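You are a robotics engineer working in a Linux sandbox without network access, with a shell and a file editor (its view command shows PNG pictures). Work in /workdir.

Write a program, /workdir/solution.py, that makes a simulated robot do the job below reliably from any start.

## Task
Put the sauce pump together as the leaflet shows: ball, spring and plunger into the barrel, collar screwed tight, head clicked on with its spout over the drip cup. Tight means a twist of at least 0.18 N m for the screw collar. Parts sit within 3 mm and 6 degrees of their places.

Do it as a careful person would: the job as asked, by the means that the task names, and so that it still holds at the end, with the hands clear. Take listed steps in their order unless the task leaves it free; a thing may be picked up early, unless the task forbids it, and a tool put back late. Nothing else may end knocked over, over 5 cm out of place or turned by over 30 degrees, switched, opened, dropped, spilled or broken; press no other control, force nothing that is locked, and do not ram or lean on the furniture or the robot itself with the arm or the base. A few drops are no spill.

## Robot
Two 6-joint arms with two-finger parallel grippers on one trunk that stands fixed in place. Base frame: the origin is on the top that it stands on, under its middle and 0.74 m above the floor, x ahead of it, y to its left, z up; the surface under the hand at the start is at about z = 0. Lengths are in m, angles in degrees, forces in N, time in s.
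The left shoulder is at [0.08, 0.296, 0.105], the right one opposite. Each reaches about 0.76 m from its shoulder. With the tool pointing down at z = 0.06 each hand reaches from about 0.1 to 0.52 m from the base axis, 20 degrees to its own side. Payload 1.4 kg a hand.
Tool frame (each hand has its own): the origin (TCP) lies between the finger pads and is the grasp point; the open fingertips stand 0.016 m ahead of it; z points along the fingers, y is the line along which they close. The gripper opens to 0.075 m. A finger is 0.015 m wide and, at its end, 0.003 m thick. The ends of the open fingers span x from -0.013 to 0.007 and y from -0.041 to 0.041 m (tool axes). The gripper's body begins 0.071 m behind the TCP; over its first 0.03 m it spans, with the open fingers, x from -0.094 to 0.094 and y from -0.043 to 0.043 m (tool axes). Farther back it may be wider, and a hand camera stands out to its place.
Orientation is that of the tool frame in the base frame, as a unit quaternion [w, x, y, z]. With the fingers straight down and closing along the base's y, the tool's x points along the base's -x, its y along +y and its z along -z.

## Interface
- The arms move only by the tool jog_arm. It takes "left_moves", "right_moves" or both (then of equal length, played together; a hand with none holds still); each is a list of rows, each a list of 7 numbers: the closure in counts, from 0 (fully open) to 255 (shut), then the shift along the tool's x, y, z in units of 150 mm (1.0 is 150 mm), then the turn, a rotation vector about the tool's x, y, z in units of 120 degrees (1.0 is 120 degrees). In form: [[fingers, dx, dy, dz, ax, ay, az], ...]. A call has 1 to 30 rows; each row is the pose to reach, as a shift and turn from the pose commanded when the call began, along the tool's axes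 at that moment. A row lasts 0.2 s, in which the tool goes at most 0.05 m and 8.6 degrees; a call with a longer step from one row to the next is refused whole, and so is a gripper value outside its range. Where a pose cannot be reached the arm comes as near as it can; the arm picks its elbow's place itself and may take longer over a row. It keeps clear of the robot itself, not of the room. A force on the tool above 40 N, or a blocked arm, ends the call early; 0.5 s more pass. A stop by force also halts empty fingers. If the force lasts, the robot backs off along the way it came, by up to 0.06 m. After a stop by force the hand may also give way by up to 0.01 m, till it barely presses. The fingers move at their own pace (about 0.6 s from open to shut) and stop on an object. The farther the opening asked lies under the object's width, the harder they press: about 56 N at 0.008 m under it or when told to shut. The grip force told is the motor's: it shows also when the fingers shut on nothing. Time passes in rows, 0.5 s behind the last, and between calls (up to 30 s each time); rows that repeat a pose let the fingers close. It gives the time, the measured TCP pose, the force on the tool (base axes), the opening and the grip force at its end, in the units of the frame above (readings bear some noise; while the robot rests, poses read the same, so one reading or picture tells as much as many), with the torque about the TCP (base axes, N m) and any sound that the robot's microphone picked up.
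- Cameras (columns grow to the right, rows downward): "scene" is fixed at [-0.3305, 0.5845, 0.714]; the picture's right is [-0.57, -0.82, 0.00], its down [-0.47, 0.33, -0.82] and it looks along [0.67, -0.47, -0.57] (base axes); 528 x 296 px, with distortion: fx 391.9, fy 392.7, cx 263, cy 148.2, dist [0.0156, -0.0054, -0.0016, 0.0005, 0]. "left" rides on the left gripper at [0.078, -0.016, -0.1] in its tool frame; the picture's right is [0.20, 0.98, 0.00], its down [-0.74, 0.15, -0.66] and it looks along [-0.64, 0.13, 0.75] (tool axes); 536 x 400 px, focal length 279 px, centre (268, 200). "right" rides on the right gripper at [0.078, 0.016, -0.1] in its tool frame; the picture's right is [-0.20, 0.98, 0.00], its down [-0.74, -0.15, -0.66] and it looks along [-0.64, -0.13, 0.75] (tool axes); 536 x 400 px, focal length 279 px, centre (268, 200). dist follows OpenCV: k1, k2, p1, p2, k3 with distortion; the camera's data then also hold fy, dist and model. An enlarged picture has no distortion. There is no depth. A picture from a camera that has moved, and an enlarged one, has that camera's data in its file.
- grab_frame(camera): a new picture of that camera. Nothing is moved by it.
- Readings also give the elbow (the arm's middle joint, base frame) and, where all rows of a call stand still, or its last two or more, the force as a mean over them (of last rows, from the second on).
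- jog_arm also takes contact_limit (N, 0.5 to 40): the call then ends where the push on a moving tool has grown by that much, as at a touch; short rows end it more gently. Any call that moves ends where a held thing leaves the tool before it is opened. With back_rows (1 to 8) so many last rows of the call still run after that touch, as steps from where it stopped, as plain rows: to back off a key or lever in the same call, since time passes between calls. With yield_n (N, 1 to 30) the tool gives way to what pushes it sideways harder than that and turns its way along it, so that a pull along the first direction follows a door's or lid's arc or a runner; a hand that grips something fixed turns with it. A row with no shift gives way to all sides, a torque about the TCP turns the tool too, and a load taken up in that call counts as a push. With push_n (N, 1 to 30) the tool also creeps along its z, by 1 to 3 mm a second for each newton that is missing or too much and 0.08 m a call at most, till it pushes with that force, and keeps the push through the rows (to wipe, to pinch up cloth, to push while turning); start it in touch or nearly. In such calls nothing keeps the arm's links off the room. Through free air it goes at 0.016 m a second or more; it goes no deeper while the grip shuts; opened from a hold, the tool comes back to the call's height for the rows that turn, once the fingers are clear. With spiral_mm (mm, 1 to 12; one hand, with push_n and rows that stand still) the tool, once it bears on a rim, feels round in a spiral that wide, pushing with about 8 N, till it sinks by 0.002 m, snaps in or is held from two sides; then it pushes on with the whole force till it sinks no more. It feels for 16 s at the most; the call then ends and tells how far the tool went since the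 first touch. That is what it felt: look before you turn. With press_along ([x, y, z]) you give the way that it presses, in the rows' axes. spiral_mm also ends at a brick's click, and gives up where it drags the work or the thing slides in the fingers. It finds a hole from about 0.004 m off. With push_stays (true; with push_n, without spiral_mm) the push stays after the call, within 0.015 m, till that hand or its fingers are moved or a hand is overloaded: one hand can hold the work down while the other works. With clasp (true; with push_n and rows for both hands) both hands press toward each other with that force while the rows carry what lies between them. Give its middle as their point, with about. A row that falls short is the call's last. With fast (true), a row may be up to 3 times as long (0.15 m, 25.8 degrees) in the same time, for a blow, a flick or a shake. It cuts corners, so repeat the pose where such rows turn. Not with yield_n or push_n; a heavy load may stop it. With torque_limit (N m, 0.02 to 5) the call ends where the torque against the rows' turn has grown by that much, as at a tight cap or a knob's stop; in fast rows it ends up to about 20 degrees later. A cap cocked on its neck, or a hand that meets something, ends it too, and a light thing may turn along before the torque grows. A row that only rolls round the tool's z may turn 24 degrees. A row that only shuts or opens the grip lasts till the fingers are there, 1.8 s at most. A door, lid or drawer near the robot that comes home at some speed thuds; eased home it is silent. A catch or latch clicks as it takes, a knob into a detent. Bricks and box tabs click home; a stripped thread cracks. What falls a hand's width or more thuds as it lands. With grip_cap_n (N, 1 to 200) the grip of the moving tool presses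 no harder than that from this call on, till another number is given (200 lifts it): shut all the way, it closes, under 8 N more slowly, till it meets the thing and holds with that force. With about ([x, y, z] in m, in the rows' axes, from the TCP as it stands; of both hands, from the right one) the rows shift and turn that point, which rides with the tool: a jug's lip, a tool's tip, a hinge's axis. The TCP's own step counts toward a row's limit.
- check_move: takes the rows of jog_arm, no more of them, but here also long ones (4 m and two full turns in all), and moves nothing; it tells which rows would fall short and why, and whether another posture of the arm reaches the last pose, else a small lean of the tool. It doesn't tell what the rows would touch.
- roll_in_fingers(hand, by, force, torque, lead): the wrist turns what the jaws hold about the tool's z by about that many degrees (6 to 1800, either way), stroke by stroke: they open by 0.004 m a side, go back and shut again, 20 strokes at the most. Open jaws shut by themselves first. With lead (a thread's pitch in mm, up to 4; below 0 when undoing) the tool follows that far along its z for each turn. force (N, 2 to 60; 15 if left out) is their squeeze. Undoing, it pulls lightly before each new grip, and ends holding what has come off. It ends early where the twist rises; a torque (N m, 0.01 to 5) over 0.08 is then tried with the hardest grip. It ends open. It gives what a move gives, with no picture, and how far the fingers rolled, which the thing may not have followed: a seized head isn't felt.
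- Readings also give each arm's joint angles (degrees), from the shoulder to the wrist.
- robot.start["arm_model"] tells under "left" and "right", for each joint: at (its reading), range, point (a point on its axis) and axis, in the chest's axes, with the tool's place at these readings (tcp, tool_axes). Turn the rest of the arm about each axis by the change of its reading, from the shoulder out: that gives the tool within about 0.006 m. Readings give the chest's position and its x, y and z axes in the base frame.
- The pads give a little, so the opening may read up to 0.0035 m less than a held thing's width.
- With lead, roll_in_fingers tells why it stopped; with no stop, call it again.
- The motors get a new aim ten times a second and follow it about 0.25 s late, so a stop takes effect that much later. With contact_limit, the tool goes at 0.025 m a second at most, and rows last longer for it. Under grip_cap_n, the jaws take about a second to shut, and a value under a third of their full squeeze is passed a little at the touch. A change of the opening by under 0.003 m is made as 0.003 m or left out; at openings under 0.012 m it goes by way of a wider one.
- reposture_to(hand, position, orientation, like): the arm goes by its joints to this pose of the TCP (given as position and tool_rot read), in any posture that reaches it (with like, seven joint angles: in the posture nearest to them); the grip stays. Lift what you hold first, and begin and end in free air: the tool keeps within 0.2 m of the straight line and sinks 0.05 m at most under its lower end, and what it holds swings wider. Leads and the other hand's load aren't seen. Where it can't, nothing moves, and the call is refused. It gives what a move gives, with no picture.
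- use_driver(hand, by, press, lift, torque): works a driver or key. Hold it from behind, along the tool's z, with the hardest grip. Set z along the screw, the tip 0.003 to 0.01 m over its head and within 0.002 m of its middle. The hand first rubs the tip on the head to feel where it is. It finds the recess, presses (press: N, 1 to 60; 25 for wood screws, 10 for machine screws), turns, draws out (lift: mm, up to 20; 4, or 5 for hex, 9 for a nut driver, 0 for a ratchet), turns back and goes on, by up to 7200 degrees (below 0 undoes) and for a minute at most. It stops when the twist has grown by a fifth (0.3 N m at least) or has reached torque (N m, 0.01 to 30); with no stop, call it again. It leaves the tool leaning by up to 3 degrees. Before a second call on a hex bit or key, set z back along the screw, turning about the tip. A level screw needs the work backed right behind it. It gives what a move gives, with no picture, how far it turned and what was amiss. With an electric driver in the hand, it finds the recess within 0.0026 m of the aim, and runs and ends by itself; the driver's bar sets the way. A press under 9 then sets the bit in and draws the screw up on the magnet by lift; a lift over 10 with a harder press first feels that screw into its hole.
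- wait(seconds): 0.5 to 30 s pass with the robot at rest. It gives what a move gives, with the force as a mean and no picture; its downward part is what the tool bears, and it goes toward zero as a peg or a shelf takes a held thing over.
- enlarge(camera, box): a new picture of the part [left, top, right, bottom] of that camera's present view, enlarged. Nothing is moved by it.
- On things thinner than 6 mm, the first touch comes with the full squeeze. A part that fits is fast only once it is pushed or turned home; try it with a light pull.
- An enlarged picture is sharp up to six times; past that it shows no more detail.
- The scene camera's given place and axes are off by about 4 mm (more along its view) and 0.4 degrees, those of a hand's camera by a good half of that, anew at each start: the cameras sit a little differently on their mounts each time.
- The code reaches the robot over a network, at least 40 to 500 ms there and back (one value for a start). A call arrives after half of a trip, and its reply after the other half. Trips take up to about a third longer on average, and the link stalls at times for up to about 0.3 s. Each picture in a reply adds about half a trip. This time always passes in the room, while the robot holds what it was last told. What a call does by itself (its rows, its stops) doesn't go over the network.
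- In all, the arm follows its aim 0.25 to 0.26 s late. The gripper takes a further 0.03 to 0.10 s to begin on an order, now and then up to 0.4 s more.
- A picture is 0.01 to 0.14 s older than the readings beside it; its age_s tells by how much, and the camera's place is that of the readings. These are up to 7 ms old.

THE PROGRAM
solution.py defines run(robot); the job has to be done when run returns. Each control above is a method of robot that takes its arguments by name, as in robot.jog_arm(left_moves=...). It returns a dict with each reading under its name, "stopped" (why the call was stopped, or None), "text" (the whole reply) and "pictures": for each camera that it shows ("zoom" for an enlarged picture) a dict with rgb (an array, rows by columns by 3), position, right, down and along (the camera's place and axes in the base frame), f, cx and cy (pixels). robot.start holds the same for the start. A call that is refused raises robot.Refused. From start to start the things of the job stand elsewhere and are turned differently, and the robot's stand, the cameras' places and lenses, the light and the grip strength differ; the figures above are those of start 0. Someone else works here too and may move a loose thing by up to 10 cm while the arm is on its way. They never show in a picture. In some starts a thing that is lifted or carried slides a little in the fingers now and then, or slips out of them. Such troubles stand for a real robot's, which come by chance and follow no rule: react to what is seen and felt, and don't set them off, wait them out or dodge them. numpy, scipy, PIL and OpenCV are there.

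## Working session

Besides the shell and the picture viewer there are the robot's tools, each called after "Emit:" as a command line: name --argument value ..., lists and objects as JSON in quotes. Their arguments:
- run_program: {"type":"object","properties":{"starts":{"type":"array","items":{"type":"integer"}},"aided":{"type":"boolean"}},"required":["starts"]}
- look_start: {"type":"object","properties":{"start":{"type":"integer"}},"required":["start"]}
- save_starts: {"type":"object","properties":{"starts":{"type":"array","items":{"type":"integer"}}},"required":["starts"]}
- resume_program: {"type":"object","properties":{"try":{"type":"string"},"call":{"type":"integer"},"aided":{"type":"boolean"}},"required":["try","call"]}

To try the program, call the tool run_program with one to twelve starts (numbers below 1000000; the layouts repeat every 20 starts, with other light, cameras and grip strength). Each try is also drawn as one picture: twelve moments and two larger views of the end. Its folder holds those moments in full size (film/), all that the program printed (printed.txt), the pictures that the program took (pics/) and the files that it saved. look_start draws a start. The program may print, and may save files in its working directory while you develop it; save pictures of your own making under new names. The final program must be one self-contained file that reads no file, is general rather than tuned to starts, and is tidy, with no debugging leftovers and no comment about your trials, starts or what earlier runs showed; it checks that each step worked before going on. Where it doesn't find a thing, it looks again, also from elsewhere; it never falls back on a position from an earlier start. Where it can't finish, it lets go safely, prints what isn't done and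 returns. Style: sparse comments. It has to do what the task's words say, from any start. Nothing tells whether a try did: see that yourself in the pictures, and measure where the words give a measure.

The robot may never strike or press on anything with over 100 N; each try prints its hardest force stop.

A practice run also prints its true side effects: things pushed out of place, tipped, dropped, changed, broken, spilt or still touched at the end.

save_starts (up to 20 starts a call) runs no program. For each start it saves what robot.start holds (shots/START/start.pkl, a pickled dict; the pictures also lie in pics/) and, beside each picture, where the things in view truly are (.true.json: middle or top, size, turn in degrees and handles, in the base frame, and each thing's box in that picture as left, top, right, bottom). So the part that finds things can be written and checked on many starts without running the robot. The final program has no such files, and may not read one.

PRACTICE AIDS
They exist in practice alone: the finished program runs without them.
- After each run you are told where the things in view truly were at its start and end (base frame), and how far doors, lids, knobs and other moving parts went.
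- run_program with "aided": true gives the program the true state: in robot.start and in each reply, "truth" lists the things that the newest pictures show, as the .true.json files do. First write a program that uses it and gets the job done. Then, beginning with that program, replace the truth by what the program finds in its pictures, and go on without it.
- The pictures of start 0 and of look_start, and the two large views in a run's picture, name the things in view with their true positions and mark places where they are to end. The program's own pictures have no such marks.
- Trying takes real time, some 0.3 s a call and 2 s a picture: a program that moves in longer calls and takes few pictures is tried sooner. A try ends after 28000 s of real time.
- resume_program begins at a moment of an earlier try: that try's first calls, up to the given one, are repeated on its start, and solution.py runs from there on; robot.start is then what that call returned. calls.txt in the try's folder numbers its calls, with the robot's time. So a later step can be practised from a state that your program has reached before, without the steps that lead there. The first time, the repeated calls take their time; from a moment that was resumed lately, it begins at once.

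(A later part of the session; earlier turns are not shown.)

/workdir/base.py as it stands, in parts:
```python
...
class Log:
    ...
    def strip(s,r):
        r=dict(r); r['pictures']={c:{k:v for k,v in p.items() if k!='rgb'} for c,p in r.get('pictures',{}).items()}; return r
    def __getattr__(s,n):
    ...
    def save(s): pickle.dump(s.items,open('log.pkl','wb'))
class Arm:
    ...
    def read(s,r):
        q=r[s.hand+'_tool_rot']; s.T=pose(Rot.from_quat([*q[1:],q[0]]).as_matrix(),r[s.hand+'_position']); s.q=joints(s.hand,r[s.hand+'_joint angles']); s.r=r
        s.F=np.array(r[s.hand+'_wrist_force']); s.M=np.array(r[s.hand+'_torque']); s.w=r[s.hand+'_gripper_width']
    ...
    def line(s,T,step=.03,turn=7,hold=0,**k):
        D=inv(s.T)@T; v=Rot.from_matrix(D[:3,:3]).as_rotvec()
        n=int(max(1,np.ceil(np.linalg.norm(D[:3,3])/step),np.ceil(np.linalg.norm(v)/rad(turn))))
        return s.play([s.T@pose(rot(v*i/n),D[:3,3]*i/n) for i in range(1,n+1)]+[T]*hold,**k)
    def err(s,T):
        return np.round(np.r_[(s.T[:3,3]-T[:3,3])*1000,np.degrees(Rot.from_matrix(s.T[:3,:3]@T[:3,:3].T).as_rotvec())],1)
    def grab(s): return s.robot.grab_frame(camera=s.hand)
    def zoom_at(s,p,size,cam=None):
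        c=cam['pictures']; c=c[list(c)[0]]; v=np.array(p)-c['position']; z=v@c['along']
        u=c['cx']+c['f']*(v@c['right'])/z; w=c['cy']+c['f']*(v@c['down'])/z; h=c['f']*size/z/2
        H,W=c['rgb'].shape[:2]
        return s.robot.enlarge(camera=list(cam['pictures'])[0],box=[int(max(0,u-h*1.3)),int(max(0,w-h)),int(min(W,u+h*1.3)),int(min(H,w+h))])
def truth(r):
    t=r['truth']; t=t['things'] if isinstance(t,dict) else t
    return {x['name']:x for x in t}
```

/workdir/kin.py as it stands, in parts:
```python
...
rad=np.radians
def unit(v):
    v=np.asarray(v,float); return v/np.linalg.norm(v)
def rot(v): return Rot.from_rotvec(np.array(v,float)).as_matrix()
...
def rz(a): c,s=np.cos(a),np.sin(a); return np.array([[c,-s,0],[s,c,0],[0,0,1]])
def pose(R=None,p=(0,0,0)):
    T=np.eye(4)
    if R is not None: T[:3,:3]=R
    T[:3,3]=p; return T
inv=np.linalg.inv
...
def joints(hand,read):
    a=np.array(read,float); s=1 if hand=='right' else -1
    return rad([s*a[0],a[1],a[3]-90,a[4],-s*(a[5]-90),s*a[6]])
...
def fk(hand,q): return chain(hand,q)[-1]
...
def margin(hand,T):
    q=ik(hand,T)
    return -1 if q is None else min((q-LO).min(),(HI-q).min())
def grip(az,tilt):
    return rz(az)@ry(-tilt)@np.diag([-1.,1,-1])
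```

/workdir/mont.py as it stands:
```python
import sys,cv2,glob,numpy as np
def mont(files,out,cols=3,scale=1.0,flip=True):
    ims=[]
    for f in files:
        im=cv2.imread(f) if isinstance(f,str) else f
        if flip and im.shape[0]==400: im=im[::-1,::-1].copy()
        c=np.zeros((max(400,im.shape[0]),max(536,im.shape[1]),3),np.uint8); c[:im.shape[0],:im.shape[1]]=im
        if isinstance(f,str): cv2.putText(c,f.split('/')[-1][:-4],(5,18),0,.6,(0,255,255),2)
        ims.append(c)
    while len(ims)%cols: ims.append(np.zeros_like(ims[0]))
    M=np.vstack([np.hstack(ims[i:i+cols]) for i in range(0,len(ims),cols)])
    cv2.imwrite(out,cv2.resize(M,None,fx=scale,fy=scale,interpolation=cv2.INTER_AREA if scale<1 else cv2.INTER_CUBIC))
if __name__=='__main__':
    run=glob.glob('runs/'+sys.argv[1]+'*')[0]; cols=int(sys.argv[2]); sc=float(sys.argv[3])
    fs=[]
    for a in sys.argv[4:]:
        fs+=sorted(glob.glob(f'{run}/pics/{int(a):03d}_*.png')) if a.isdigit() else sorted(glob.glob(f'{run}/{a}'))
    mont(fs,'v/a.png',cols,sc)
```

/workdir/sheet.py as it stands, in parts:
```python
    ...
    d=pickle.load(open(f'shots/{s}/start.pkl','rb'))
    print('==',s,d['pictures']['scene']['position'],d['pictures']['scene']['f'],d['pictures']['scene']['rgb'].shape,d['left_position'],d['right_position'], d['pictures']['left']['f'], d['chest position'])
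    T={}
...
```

View /workdir/v/a.png

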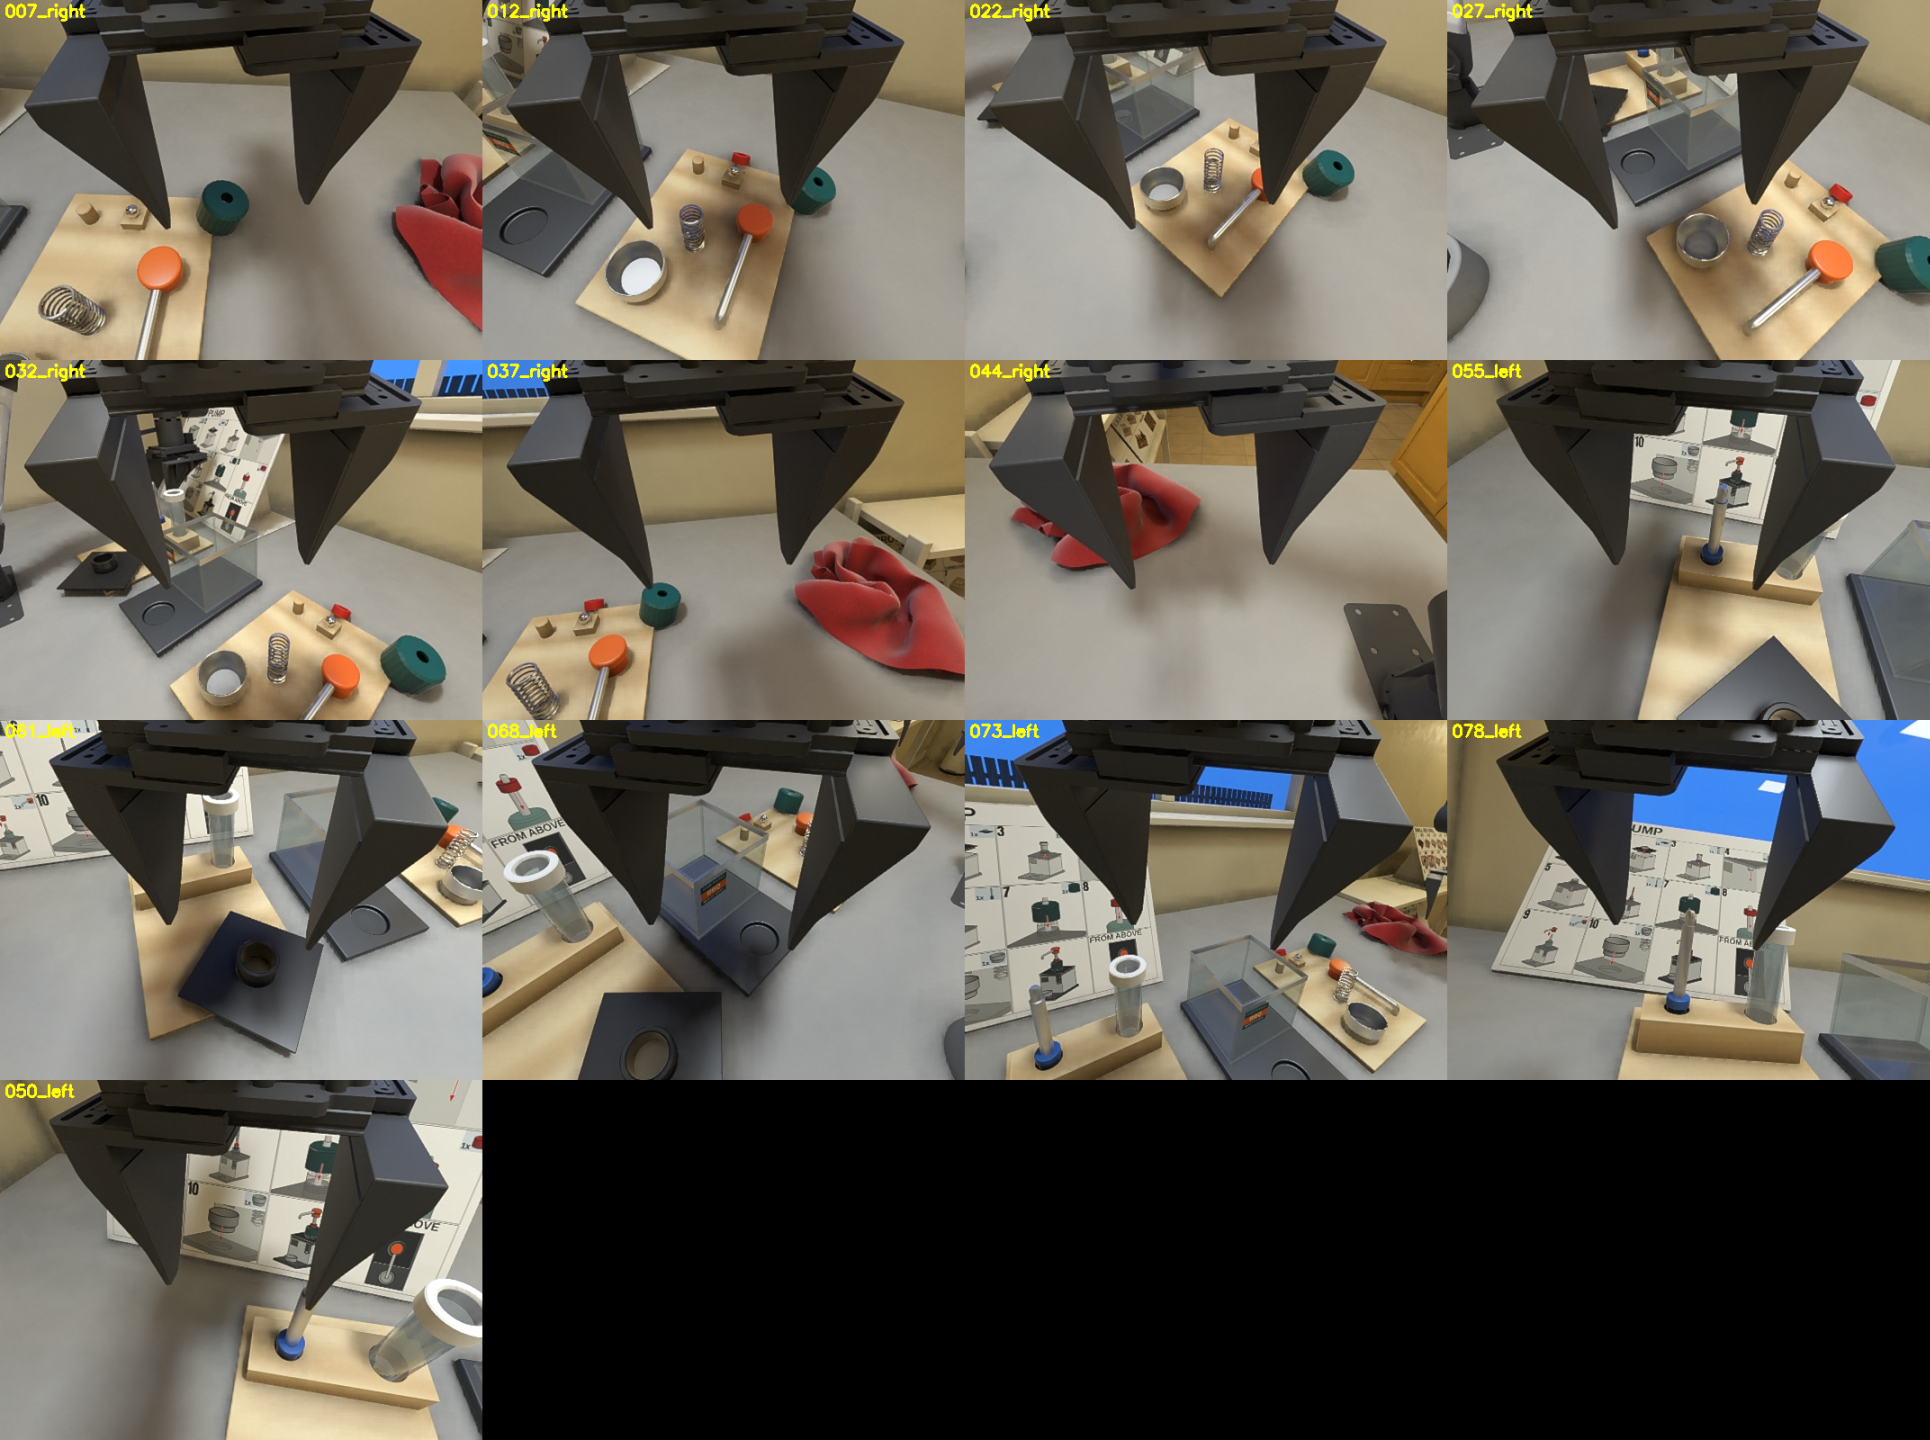

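```bash
cd /workdir; python3 mont.py 004 4 0.9 2 3 39 46 13 14 15 16 17 23 56 57 63 64 79 80
```

```text
(no output)
```

View /workdir/v/a.png

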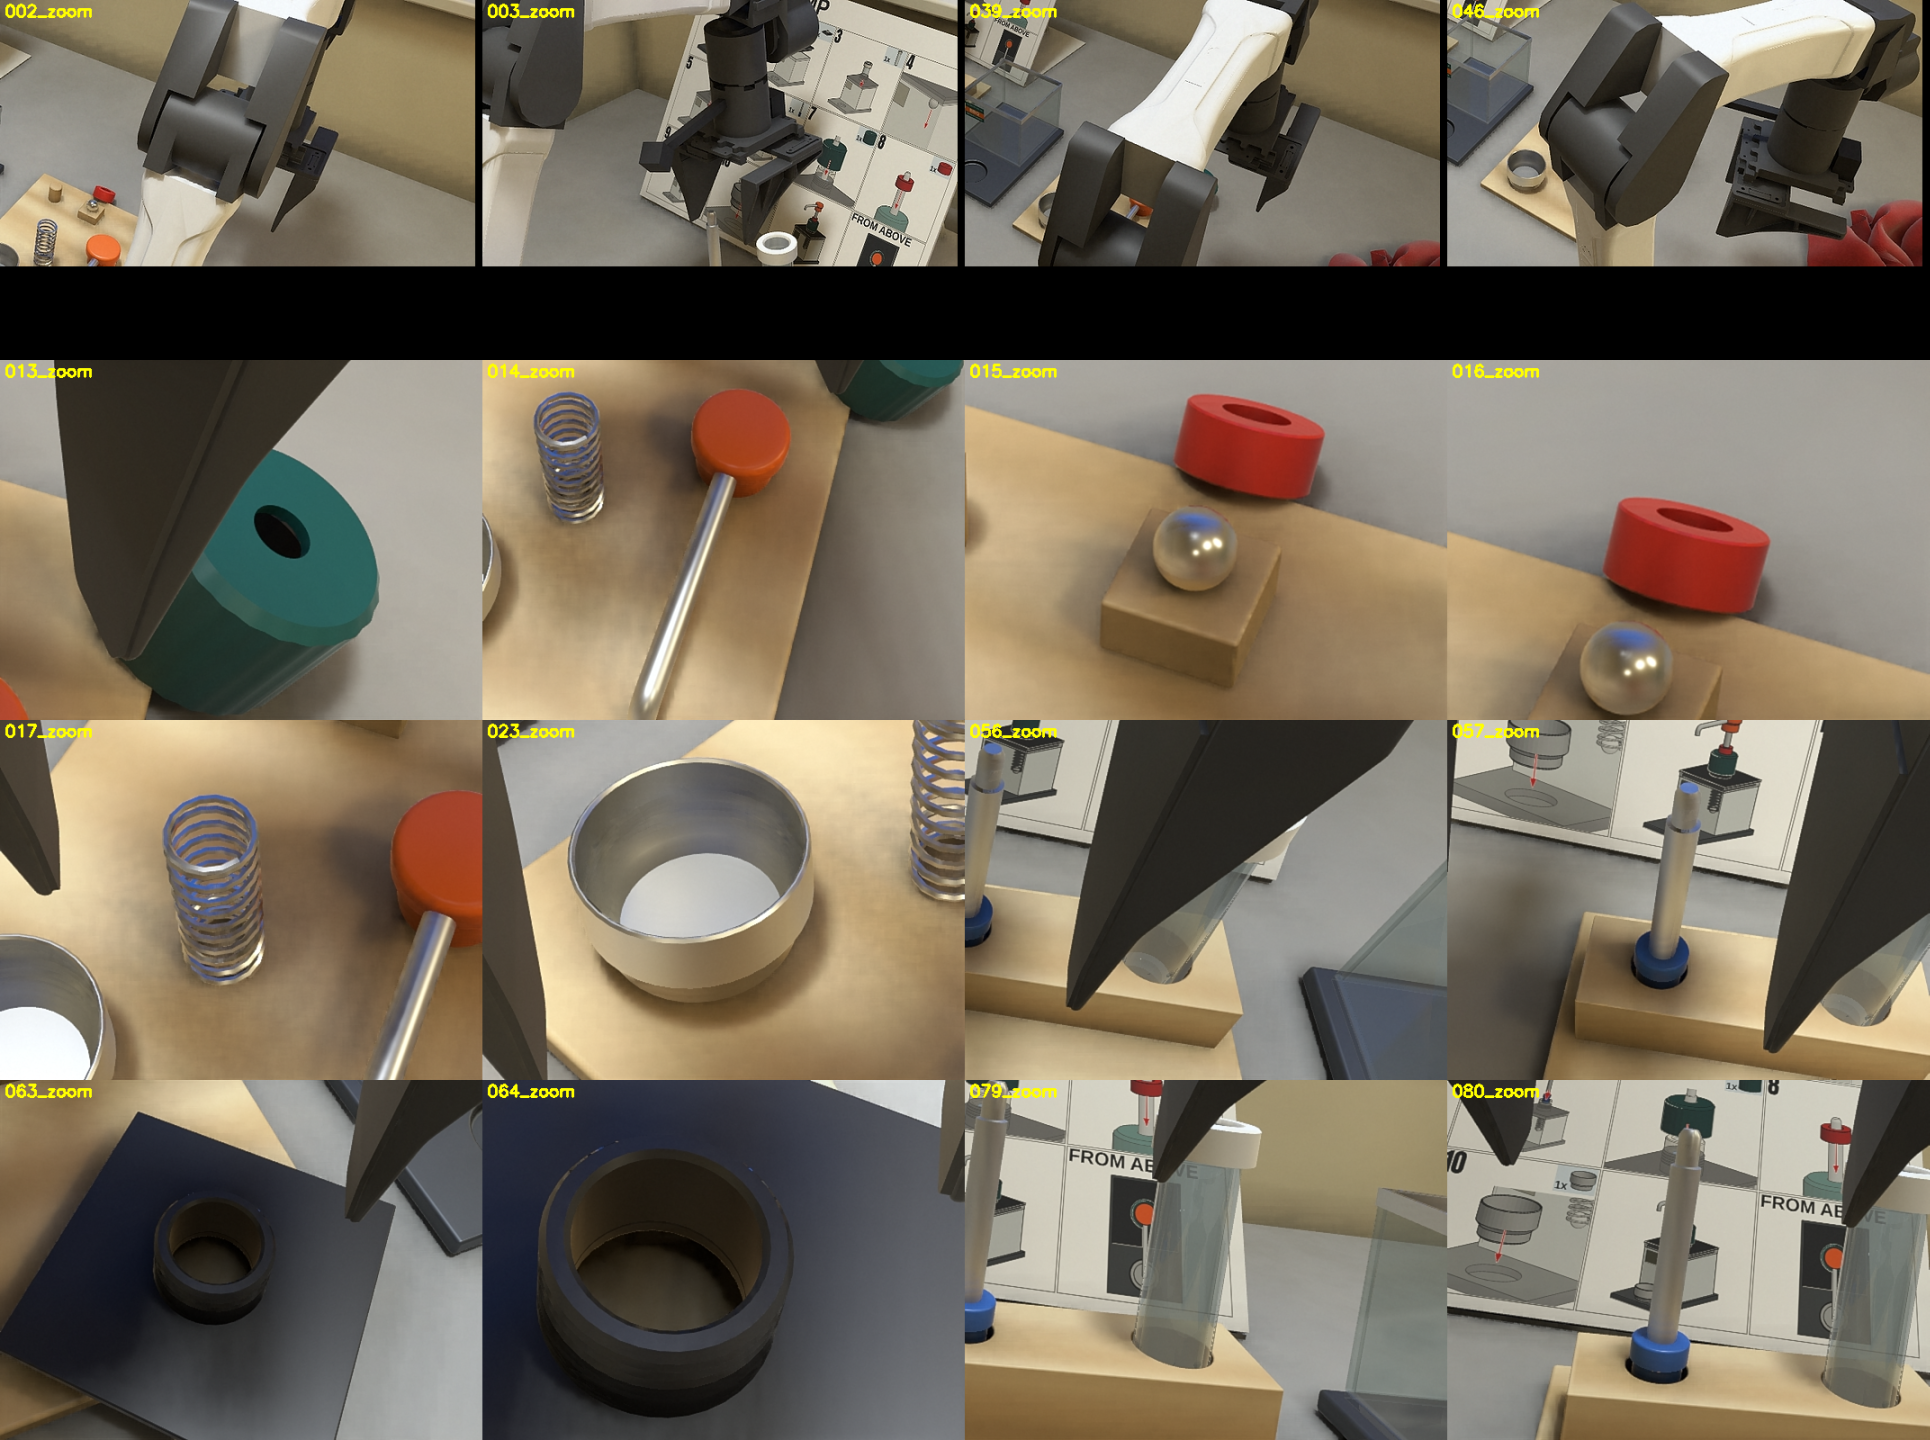

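```bash
cd /workdir; cat > vis0.py <<'E'
from kin import *
import cv2, pickle, glob, json
np.set_printoptions(precision=2,suppress=True,linewidth=170)
def apply(T,P): return P@T[:3,:3].T+T[:3,3]
def twist(d): return pose(rot(d[3:]),d[:3])
def untwist(T): return np.r_[T[:3,3],Rot.from_matrix(T[:3,:3]).as_rotvec()]
class Shape:
    def __init__(s): s.rings=[]; s.walls=[]; s.lines=[]; s.solids=[]; s.balls=[]
    def ring(s,r,z,c=(0,0)): s.rings.append((r,np.array([*c,z]))); return s
    def cyl(s,r,z0,z1,c=(0,0),solid=True):
        s.ring(r,z0,c).ring(r,z1,c); s.walls.append((r,z0,z1,np.array(c,float)))
        if solid: s.solids.append(('cyl',r,z0,z1,np.array(c,float)))
        return s
    def rect(s,x0,x1,y0,y1,z):
        p=[(x0,y0,z),(x1,y0,z),(x1,y1,z),(x0,y1,z)]
        s.lines+=[(np.array(p[i]),np.array(p[i-1])) for i in range(4)]; return s
    def box(s,x0,x1,y0,y1,z0,z1,solid=True,foot=True):
        s.rect(x0,x1,y0,y1,z1)
        if foot: s.rect(x0,x1,y0,y1,z0)
        s.lines+=[(np.array([x,y,z0]),np.array([x,y,z1])) for x in(x0,x1) for y in(y0,y1)]
        if solid: s.solids.append(('box',np.array([x0,y0,z0]),np.array([x1,y1,z1])))
        return s
    def edges(s,eye,step):
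        P=[];D=[]
        def seg(a,b):
            n=max(1,int(np.linalg.norm(b-a)/step)); P.append(a+np.outer((np.arange(n)+.5)/n,b-a)); D.append(np.tile(unit(b-a),(n,1)))
        for r,c in s.rings:
            a=np.linspace(0,2*np.pi,max(12,int(6.3*r/step)),endpoint=False)
            P.append(c+r*np.c_[np.cos(a),np.sin(a),0*a]); D.append(np.c_[-np.sin(a),np.cos(a),0*a])
        for r,z0,z1,c in s.walls:
            v=eye[:2]-c; d=np.linalg.norm(v)
            if d>r:
                for a in np.arctan2(v[1],v[0])+np.array([1,-1])*np.arccos(r/d):
                    p=c+r*np.array([np.cos(a),np.sin(a)]); seg(np.r_[p,z0],np.r_[p,z1])
        for a,b in s.lines: seg(a,b)
        return np.vstack(P),np.vstack(D)
    def hides(s,eye,P,m=-.0003):
        out=np.zeros(len(P),bool); V=P-eye; V[np.abs(V)<1e-9]=1e-9
        for b in s.solids:
            if b[0]=='box':
                t=np.stack([(b[1]-m-eye)/V,(b[2]+m-eye)/V]); t0=t.min(0).max(1); t1=t.max(0).min(1)
            else:
                _,r,z0,z1,c=b; e=eye[:2]-c; A=(V[:,:2]**2).sum(1); B=V[:,:2]@e; d=B*B-A*(e@e-(r+m)**2); q=np.sqrt(np.maximum(d,0))
                t=np.stack([(z0-m-eye[2])/V[:,2],(z1+m-eye[2])/V[:,2]])
                t0=np.maximum((-B-q)/A,t.min(0)); t1=np.minimum((-B+q)/A,t.max(0))
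            out|=(t0<t1)&(t0<1)&(t1>0)
        return out
class View:
    def __init__(s,pic,hand=None,reply=None):
        s.rgb=pic['rgb']; s.f=pic['f']; s.c=np.array([pic['cx'],pic['cy']])-.5; s.hand=hand
        s.T0=pose(Rot.from_matrix(np.c_[pic['right'],pic['down'],pic['along']]).as_matrix(),pic['position']); s.T=s.T0.copy()
        s.img=cv2.GaussianBlur(np.log(s.rgb.astype(np.float32)+25),(0,0),.7); s.reply=reply
    def project(s,P):
        C=apply(inv(s.T),np.atleast_2d(P)); return s.c+s.f*C[:,:2]/np.maximum(C[:,2:],1e-3)
    def ray(s,u): return s.T[:3,:3]@np.r_[(np.array(u)-s.c)/s.f,1]
    def onplane(s,u,z): d=s.ray(u); return s.T[:3,3]+d*(z-s.T[2,3])/d[2]
def load(run):
    run=glob.glob(f'runs/{run:03d}*')[0]; log=pickle.load(open(run+'/log.pkl','rb')); V={}; last=None
    calls=[l.split()[0] for l in open(run+'/calls.txt')]
    files=sorted(glob.glob(run+'/pics/*.png')); k=0
    pics=[(i,n,a,r) for i,(n,a,r) in enumerate(log)]
    byid={}
    for f in files: byid.setdefault(int(f.split('/')[-1][:3]),[]).append(f)
    ids=sorted(byid); j=0
    for i,(n,a,r) in enumerate(log):
        if 'left_position' in r: last=r
        if r['pictures']:
            for c,p in r['pictures'].items():
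                f=[x for x in byid[ids[j]] if x.endswith(c+'.png')][0]
                p=dict(p,rgb=cv2.imread(f)[...,::-1].copy()); cam=a.get('camera',c)
                v=View(p,cam,last); v.truth={t['name']:t for t in r.get('truth',[])} ; v.zoom=c=='zoom'; v.pic=p
                V[ids[j] if i else cam]=v
            j+=1
    return V,log
def samples(v,name,W,step_px=5):
    sh,T=W[name]; eye=v.T[:3,3]; d=max(.05,np.linalg.norm(eye-T[:3,3]))
    P,D=sh.edges(apply(inv(T),eye),step_px*d/v.f); P=apply(T,P); D=D@T[:3,:3].T
    u=v.project(P); H,Wd=v.rgb.shape[:2]
    ok=(u[:,0]>3)&(u[:,1]>3)&(u[:,0]<Wd-4)&(u[:,1]<H-4)&((P-eye)@v.T[:3,2]>.03)
    P,D=P[ok],D[ok]; ok=np.ones(len(P),bool)
    for n,(s2,T2) in W.items():
        I=inv(T2); ok&=~s2.hides(apply(I,eye),apply(I,P),-.0003 if n==name else -.0001)
    if hasattr(v,'mask'):
        u=v.project(P).round().astype(int); ok&=~v.mask[u[:,1],u[:,0]]
    return P[ok],D[ok]
def normals(v,P,D):
    u=v.project(P); t=v.project(P+1e-4*D)-u; t/=np.linalg.norm(t,axis=1)[:,None]+1e-12; n=np.c_[-t[:,1],t[:,0]]
    C=apply(inv(v.T),P); G=v.f/C[:,2:]*np.c_[n,-(n*C[:,:2]).sum(1)/C[:,2]]@v.T[:3,:3].T
    return u,n,G
def profiles(v,u,n,L):
    d=np.arange(-L-1,L+2); S=0
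    for k in(-1.2,0,1.2):
        X=(u[:,None]+d[None,:,None]*n[:,None]+k*np.c_[n[:,1],-n[:,0]][:,None]).astype(np.float32)
        S=S+cv2.remap(v.img,X[...,0],X[...,1],cv2.INTER_LINEAR,borderMode=cv2.BORDER_REPLICATE)/3
    g=S[:,2:]-S[:,:-2]; m=g.mean(2,keepdims=True)
    return np.sqrt(m[...,0]**2+4*((g-m)**2).sum(2))
def peaks(E,sig):
    L=E.shape[1]//2; d=np.arange(-L+1,L); m=E[:,1:-1]; pk=(m>=E[:,:-2])&(m>=E[:,2:])
    sc=pk*(m/(m+.08))*np.exp(-.5*(d/sig)**2); i=sc.argmax(1); k=np.arange(len(E))
    a,b,c=E[k,i],E[k,i+1],E[k,i+2]
    return d[i]+np.clip(.5*(a-c)/np.minimum(a-2*b+c,-1e-6),-.5,.5),(b*b/(b*b+.06**2))*(sc[k,i]>0)
def draw(v,W,scale=2,names=None):
    im=cv2.resize(v.rgb[...,::-1],None,fx=scale,fy=scale,interpolation=cv2.INTER_CUBIC)
    for n in names or W:
        P,D=samples(v,n,W,4)
        if len(P):
            for u in (v.project(P)+.5)*scale-.5: cv2.circle(im,(int(u[0]*8),int(u[1]*8)),5,(0,255,0),-1,cv2.LINE_AA,3)
    return im[::-1,::-1].copy() if v.hand!='scene' else im
def from_truth(t,zc):
    return pose(rz(rad(t['yaw'])),np.array(t['centre'])-[0,0,zc])
E
cat > t4.py <<'E'
from vis0 import *
V,log=load(4); tr=V['scene'].truth
print(list(V))
def S(): return Shape()
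W={'lb':(S().box(-.085,.085,-.115,.115,0,.009).box(-.07,.07,.036,.084,.009,.039),from_truth(tr['left pump board'],.02)),
'rb':(S().box(-.085,.085,-.115,.115,0,.009).box(-.011,.011,.069,.091,.009,.02),from_truth(tr['right pump board'],.016)),
'jar':(S().box(-.0625,.0625,-.1,.1,0,.012).box(-.055,.055,-.018,.092,.012,.108,solid=False).ring(.022,.012,(0,-.06)),from_truth(tr['sauce pump jar'],.054)),
'lid':(S().box(-.057,.057,-.057,.057,.008,.012).cyl(.019,.012,.034).ring(.015,.034),from_truth(tr['square pump lid'],.017))}
ims=[draw(V[k],W,1.5) for k in(12,32,73,61)]
cv2.imwrite('v/a.png',np.vstack([np.hstack(ims[:2]),np.hstack(ims[2:])]))
E
python3 t4.py
```

```text
['scene', 'right', 'left', 1, 2, 3, 7, 12, 13, 14, 15, 16, 17, 22, 23, 27, 32, 37, 38, 39, 44, 45, 46, 50, 55, 56, 57, 61, 63, 64, 68, 73, 78, 79, 80]
```

View /workdir/v/a.png

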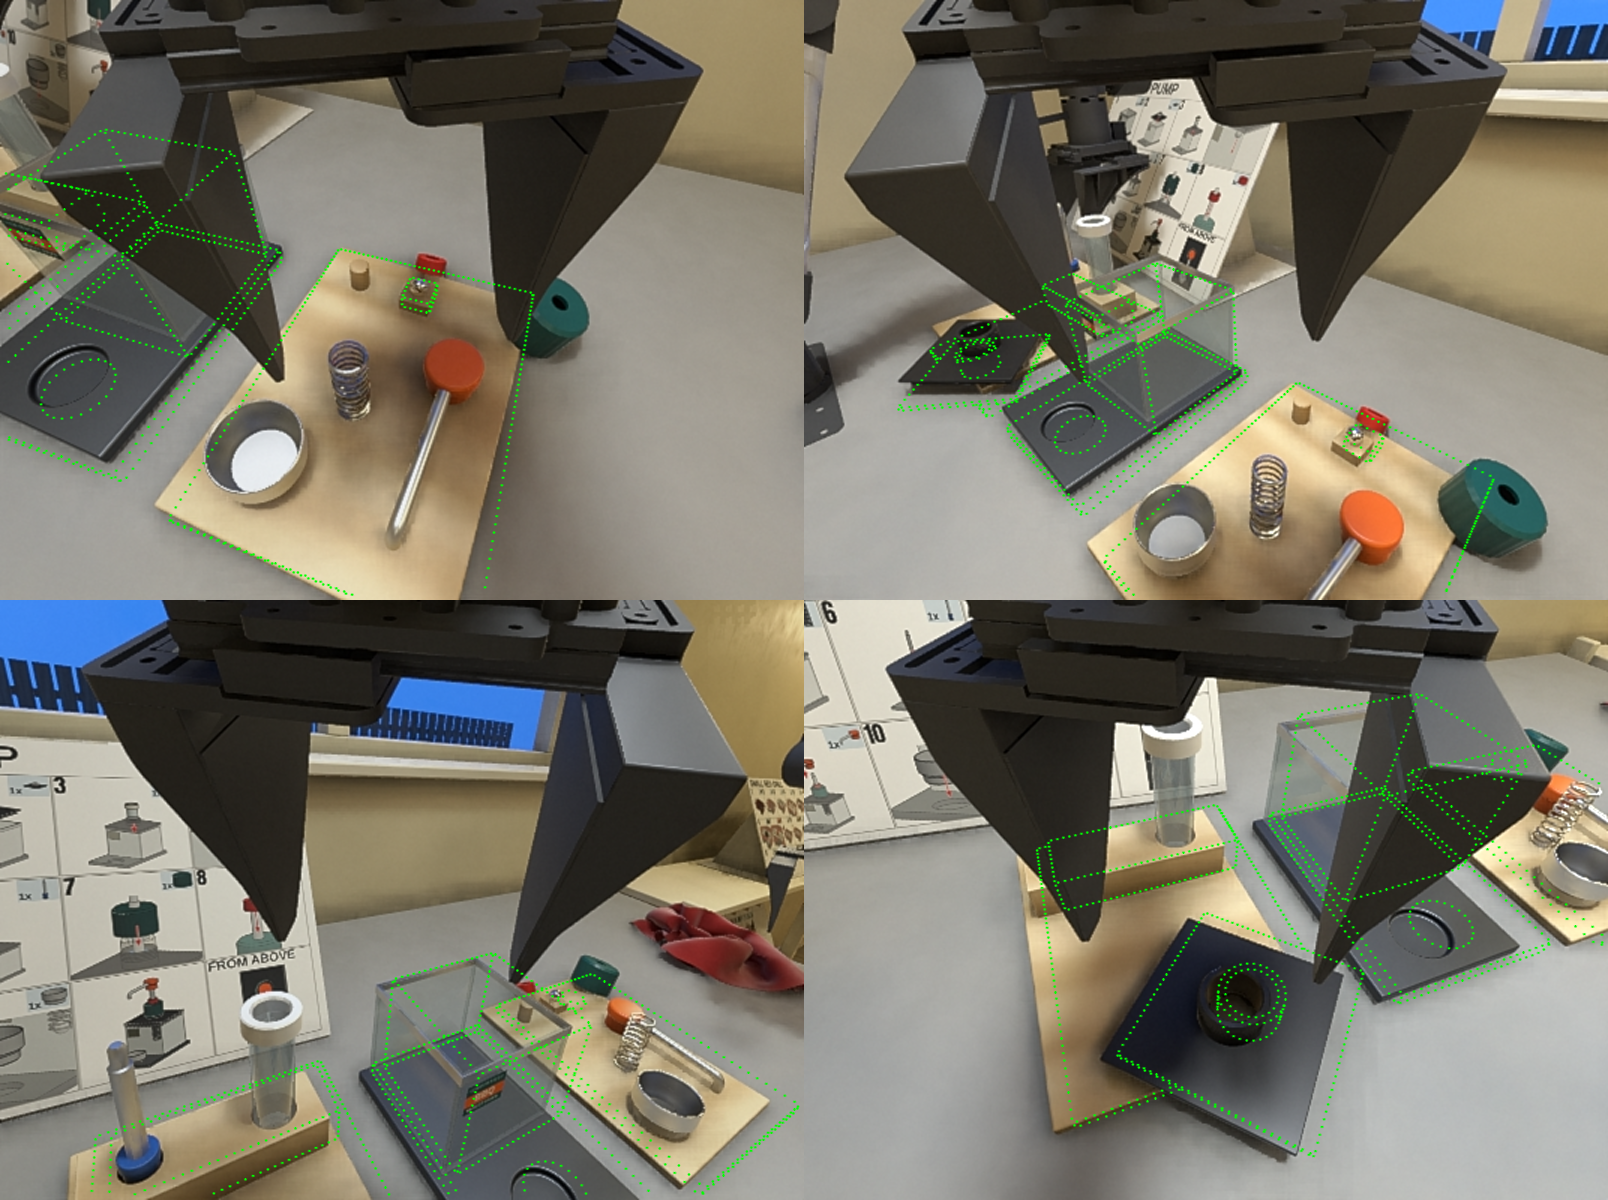

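```bash
cd /workdir; cat > t5.py <<'E'
from vis0 import *
M={}
for h in('left','right'):
    A=np.array([pickle.load(open(f'shots/{s}/start.pkl','rb'))['pictures'][h]['rgb'].astype(float).mean(2) for s in range(20)])
    M[h]=np.median(A,0)
m=((M['right']<75)|(M['left'][:,::-1]<0))
cv2.imwrite('v/a.png',np.hstack([M['left'][::-1,::-1],M['right'][::-1,::-1]]).astype(np.uint8))
E
python3 t5.py
cat >> vis0.py <<'E'
from scipy.ndimage import maximum_filter1d, gaussian_filter1d
def rough_mask(v):
    m=np.zeros((400,536),np.uint8)
    poly=np.array([(62,0),(78,58),(22,115),(100,175),(178,258),(194,258),(188,200),(160,72),(262,60),(270,90),(318,86),(324,195),(334,232),(350,232),(378,178),(446,110),(474,45),(420,18),(420,0)])
    if v.hand=='left': poly[:,0]=535-poly[:,0]
    cv2.fillPoly(m,[poly],1); v.mask=cv2.dilate(m,np.ones((7,7)))[::-1,::-1]>0
def search(E,J,sig,rng,n=3000,rounds=6):
    L=E.shape[1]//2; S0=E/(E+.1); mu=np.zeros(len(sig)); C=np.diag(np.array(sig)**2); k=np.arange(len(E))
    for it in range(rounds):
        X=rng.multivariate_normal(mu,C,n); X[0]=mu; d=X@J.T
        w=max(1,np.median(d.std(0))/3); S=gaussian_filter1d(maximum_filter1d(S0,int(w)*2+1,axis=1),w/2,axis=1)
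        sc=S[k,np.clip(np.rint(d).astype(int)+L,0,2*L)].sum(1)-1.*((X/sig)**2).sum(1)
        el=X[np.argsort(-sc)[:n//40]]; mu=el.mean(0); C=np.cov(el.T)*1.3+1e-12*np.eye(len(sig))
    return mu
def fit_cam(v,W,names,coarse=True):
    rng=np.random.default_rng(0)
    for L in ([45,25] if coarse else [])+[6,4,3,2,2]:
        S=[samples(v,n,W) for n in names]; P=np.vstack([s[0] for s in S]); D=np.vstack([s[1] for s in S])
        if len(P)<30: return None
        u,n,G=normals(v,P,D); c=v.T[:3,3]+.12*v.T[:3,2]; J=-np.c_[G,np.cross(P-c,G)]; sig=np.array([.006]*3+[.04]*3)
        if L>10: d=search(profiles(v,u,n,L),J,sig*L/45,rng)
        else:
            r,w=peaks(profiles(v,u,n,3*L),L)
            d=np.zeros(6)
            for i in range(5):
                ww=w/(1+((r-J@d)/(L/4))**2); H=(J.T*ww)@J+np.diag(1/sig**2); d=np.linalg.solve(H,(J.T*ww)@r)
        v.T=pose(None,c)@twist(d)@pose(None,-c)@v.T
    return len(P),(w*(np.abs(r)<1)).mean(),np.sqrt(np.diag(inv(H)))
E
cat > t6.py <<'E'
from vis0 import *
V,log=load(4); tr=V['scene'].truth
def S(): return Shape()
W={'lb':(S().box(-.085,.085,-.115,.115,0,.009,foot=False).box(-.07,.07,.036,.084,.009,.039),from_truth(tr['left pump board'],.02)),
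'rb':(S().box(-.085,.085,-.115,.115,0,.009,foot=False).box(-.011,.011,.069,.091,.009,.02),from_truth(tr['right pump board'],.016)),
'jar':(S().box(-.0625,.0625,-.1,.1,0,.01).rect(-.055,.055,-.018,.092,.108).ring(.022,.01,(0,-.06)),from_truth(tr['sauce pump jar'],.054)),
'lid':(S().box(-.057,.057,-.057,.057,.008,.012).cyl(.019,.012,.034).ring(.015,.034),from_truth(tr['square pump lid'],.017))}
for k,v in V.items():
    if v.hand!='scene' and not v.zoom:
        rough_mask(v); r=fit_cam(v,W,list(W))
        if r:
            a=v.reply; h=v.hand; q=joints(h,a[h+'_joint angles']); T=fk(h,q); Tt=v.T@inv(v.T0)@T; d=untwist(inv(T)@Tt)
            print(k,h,np.degrees(q).round(),r[0],round(r[1],2),'tool err',d[:3]*1000,np.degrees(d[3:]),'world',(Tt-T)[:3,3]*1000,np.degrees(T[:3,:3]@d[3:]))
ims=[draw(V[k],W,1.5) for k in(12,32,73,61)]
cv2.imwrite('v/a.png',np.vstack([np.hstack(ims[:2]),np.hstack(ims[2:])]))
E
python3 t6.py
```

```text
right right [  0.  26. -16.  82.   0.   1.] 74 0.59 tool err [-1.04 -2.53  0.68] [ 0.45  0.57 -3.76] world [ 1.01 -2.53 -0.72] [-0.33  0.55  3.77]
left left [ -0.  25. -14.  79.  -0.  -1.] 209 0.59 tool err [-1.85 -7.73  1.62] [-1.35 -0.93  1.26] world [ 1.83 -7.74 -1.59] [ 1.33 -0.94 -1.27]
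7 right [10. 10. -2. 82. -0.  0.] 112 0.79 tool err [ 1.25 -2.16 -5.12] [ 2.01  0.61 -2.89] world [-0.84 -2.34  5.12] [-2.08  0.25  2.89]
12 right [33.  3.  4. 83. -0.  3.] 275 0.73 tool err [ 0.51 -3.32 -1.38] [ 2.08  0.16 -2.99] world [ 1.21 -3.13  1.39] [-1.88 -0.9   3.  ]
22 right [ 40. -13.  19.  85.  -0. -10.] 205 0.71 tool err [-0.53 -6.37 -0.94] [ 1.68  0.8  -2.89] world [ 5.25 -3.65  0.93] [-1.67 -0.77  2.9 ]
27 right [ 54.   0.   6.  83.   0. -11.] 381 0.63 tool err [ 1.81 -7.68 -0.51] [ 1.81  0.95 -3.05] world [ 6.21 -4.86  0.49] [-1.62 -1.25  3.05]
32 right [ 42. -16.   6.  80.   4. -12.] 443 0.64 tool err [ 3.16 -5.55  0.24] [ 1.44  1.08 -3.68] world [ 2.89 -5.55 -1.31] [-2.41 -1.53  2.95]
37 right [  0. -23.  16.  78.  -0.   0.] 91 0.74 tool err [ 5.14 -3.04 -2.85] [ 1.38  0.31 -2.98] world [-5.81 -3.03  0.93] [-2.31  0.31  2.33]
50 left [  5.  16. -10.  84.   0.   5.] 205 0.56 tool err [ -1.3  -13.37  -3.78] [-0.84 -0.86  0.93] world [  1.26 -13.38   3.73] [ 0.84 -0.86 -0.94]
55 left [ 0. -2.  8. 83.  0.  0.] 306 0.68 tool err [ 0.7  -3.33 -2.79] [ 1.22 -1.46  1.61] world [-0.69 -3.33  2.79] [-1.22 -1.46 -1.6 ]
61 left [-22. -17.  22.  85.  -0.   8.] 465 0.6 tool err [ 0.92 -4.86 -1.23] [ 1.5  -1.72  2.04] world [-3.23 -3.74  1.24] [-2.17 -0.74 -2.04]
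68 left [-45.  -1.   7.  85.   0.  10.] 453 0.67 tool err [-0.13 -4.69  0.13] [ 1.18 -1.37  1.64] world [-3.78 -2.78 -0.13] [-1.8   0.19 -1.64]
73 left [-25. -18.   0.  83.  -7.  13.] 356 0.66 tool err [ 0.52 -2.42 -2.5 ] [ 1.45 -1.52  2.23] world [-2.73 -0.85  2.05] [-1.25 -0.95 -2.62]
78 left [  7. -47.  48.  45. -12.  12.] 246 0.64 tool err [-5.34 -2.03 -3.29] [1.48 0.06 1.68] world [ 1.06 -2.22  6.11] [ 0.15  0.02 -2.23]
```

View /workdir/v/a.png

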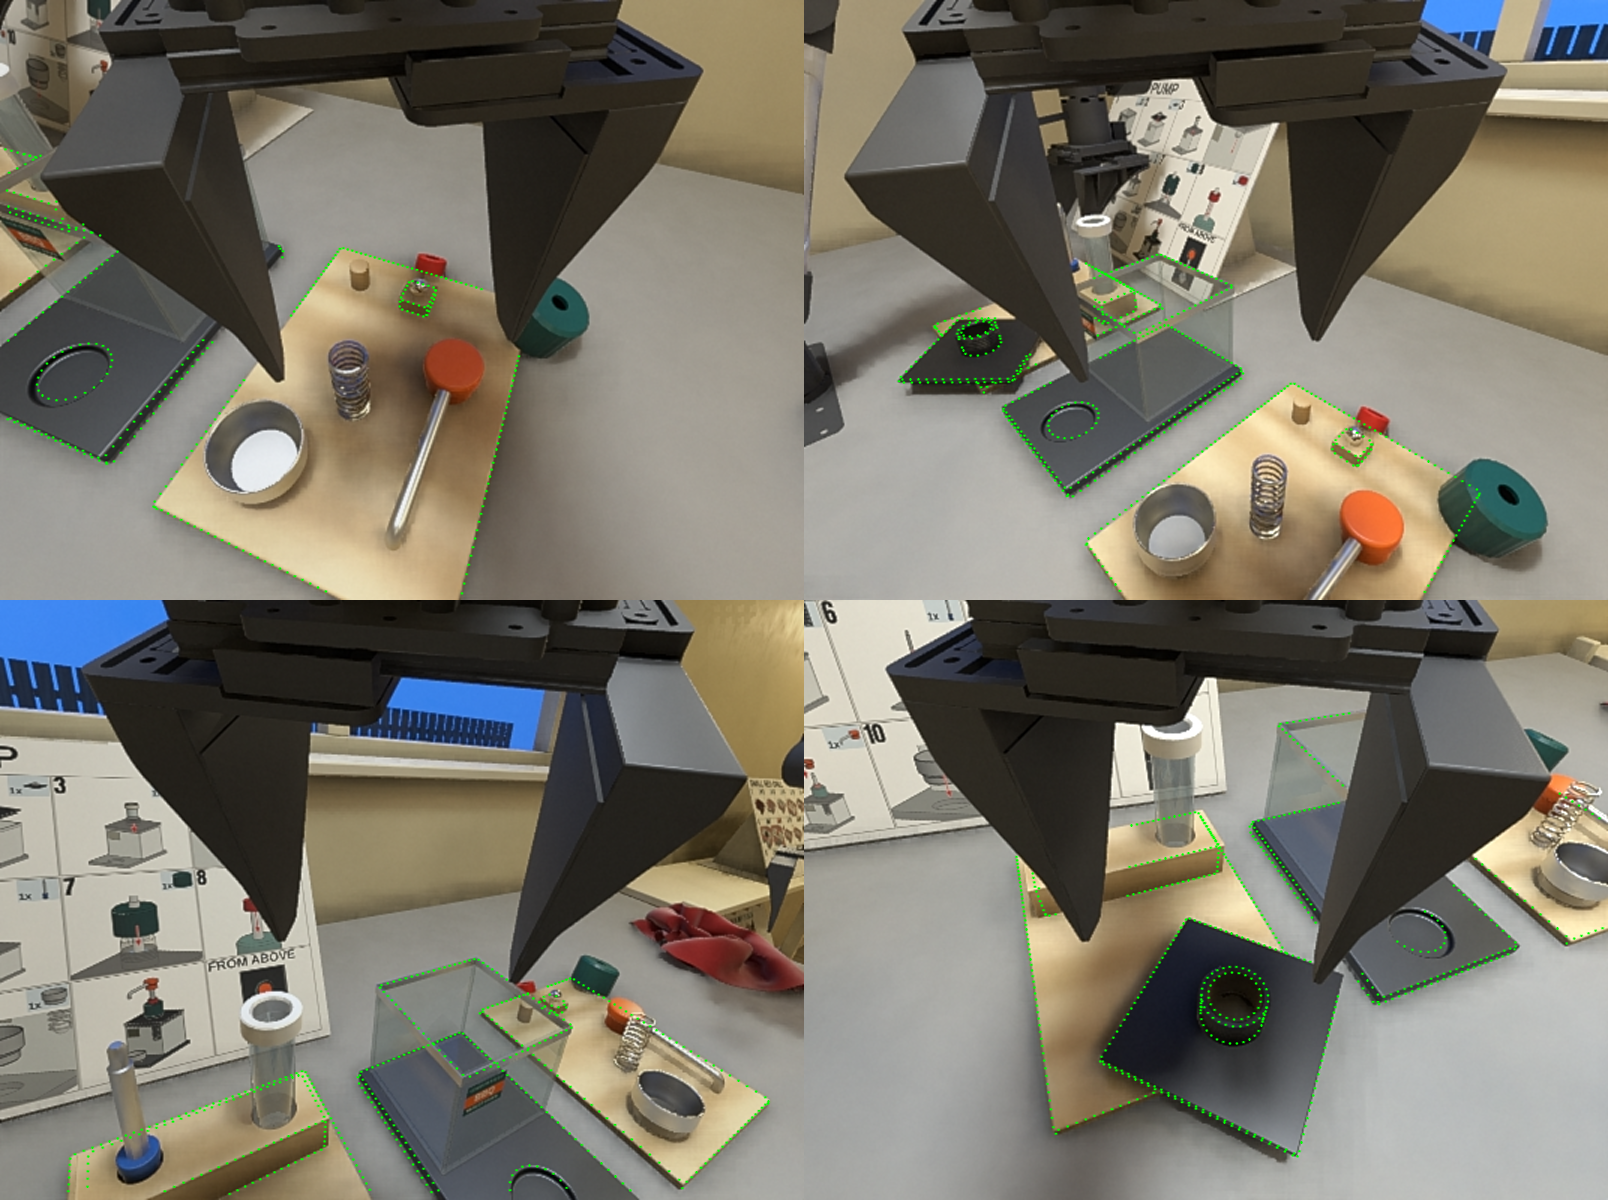

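```bash
cd /workdir; cat > e2.py <<'E'
def run(robot):
    robot=Log(robot); L=Arm(robot,'left'); R=Arm(robot,'right')
    try:
        tr=truth(robot.start)
        P=lambda n:np.array(tr[n]['centre'])
        def go(A,p,az,tilt,pic=True,roll=0):
            T=pose(grip(rad(az),rad(tilt))@rz(rad(roll)),p); print(A.hand,p,az,tilt,'margin',np.degrees(margin(A.hand,T)).round(1))
            r=A.line(T); r=A.line(T); print('  ',r['stopped'],A.err(T),A.F,A.M)
            return A.grab() if pic else None
        go(R,(.4,-.33,.12),0,0,False)
        for f in (0,85,170,255):
            R.fingers=f; R.line(R.T,hold=4); print(f,R.w); R.grab()
            if f in(0,170):
                x=0 if f==0 else 55
                robot.enlarge(camera='right',box=[135+x,130,269+x,230]); robot.enlarge(camera='right',box=[290-x,110,424-x,210])
        R.fingers=0
        go(L,(.35,.295,.19),0,20,False); go(L,(.25,.3,.25),-30,30,False)
        c=go(L,(.25,.15,.28),-70,45)
        go(R,(.3,-.3,.2),0,20,False)
        go(R,(.36,-.1,.24),0,30,False); c=L.grab(); L.zoom_at(R.T[:3,3]+[-.02,0,.06],.2,c)
        sc=robot.grab_frame(camera='scene'); R.zoom_at(R.T[:3,3]+[0,0,.07],.2,sc)
        go(R,(.3,-.1,.24),70,40,False); c=L.grab(); L.zoom_at(R.T[:3,3]+[0,-.02,.06],.2,c)
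        go(R,(.25,-.3,.2),0,20,False)
        c=go(L,(.2,.2,.2),-40,30); L.zoom_at(P('sauce pump jar')+[.037,0,.04],.16,c); L.zoom_at(P('sauce pump jar')+[-.06,0,-.04],.1,c)
        c=go(L,(.25,.12,.19),-50,10); L.zoom_at(P('sauce pump jar')+[.037,0,.05],.16,c); L.zoom_at(P('sauce pump jar')+[-.01,.055,.054],.04,c)
        c=go(L,(.33,.22,.175),-15,10); L.zoom_at(P('pump barrel')+[0,0,.055],.06,c); L.zoom_at(P('pump plunger')+[0,0,.05],.04,c); L.zoom_at(P('pump plunger')+[0,0,-.035],.05,c)
        go(L,(.25,.4,.2),10,25,False); go(L,(.2,.42,.14),-60,20,False)
        c=go(L,(.2,.42,.12),-60,20); L.zoom_at(P('square pump lid'),.1,c); L.zoom_at(P('square pump lid'),.05,c)
        c=go(L,(.3,.42,.12),-30,30); L.zoom_at(P('pump plunger')+[0,0,.05],.04,c); L.zoom_at(P('pump plunger')+[0,0,-.035],.05,c)
        c=go(R,(.25,-.3,.1),55,25)
        for n,z in (('screw collar',.07),('spout head',.13),('valve ball',.05),('pump spring',.08),('drip cup',.07)): R.zoom_at(P(n),z,c)
        c=go(R,(.33,-.27,.07),75,25)
        for n,z in (('screw collar',.07),('pump spring',.08),('drip cup',.07),('portion ring',.04)): R.zoom_at(P(n),z,c)
        R.zoom_at((.335,-.185,.022),.06,c); R.zoom_at((.24,-.185,.02),.06,c)
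        c=go(R,(.3,-.2,.15),45,0); R.zoom_at((.335,-.185,.022),.06,c); R.zoom_at(P('valve ball'),.1,c)
        c=go(R,(.28,-.06,.17),60,10); R.zoom_at(P('sauce pump jar')+[.037,0,.05],.16,c); R.zoom_at(P('sauce pump jar')+[-.06,0,-.04],.08,c)
    finally: robot.save()
E
python3 - <<'E'
import re
s=open('/workdir/base.py').read()
s=s.replace("        return s.robot.enlarge(camera=list(cam['pictures'])[0],box=[int(max(0,u-h*1.3)),int(max(0,w-h)),int(min(W,u+h*1.3)),int(min(H,w+h))])","        try: return s.robot.enlarge(camera=list(cam['pictures'])[0],box=[int(max(0,u-h*1.3)),int(max(0,w-h)),int(min(W,u+h*1.3)),int(min(H,w+h))])\n        except s.robot.Refused as e: print('refused',e)")
open('/workdir/base.py','w').write(s)
E
cat kin.py base.py e2.py > solution.py
```

```text
(no output)
```

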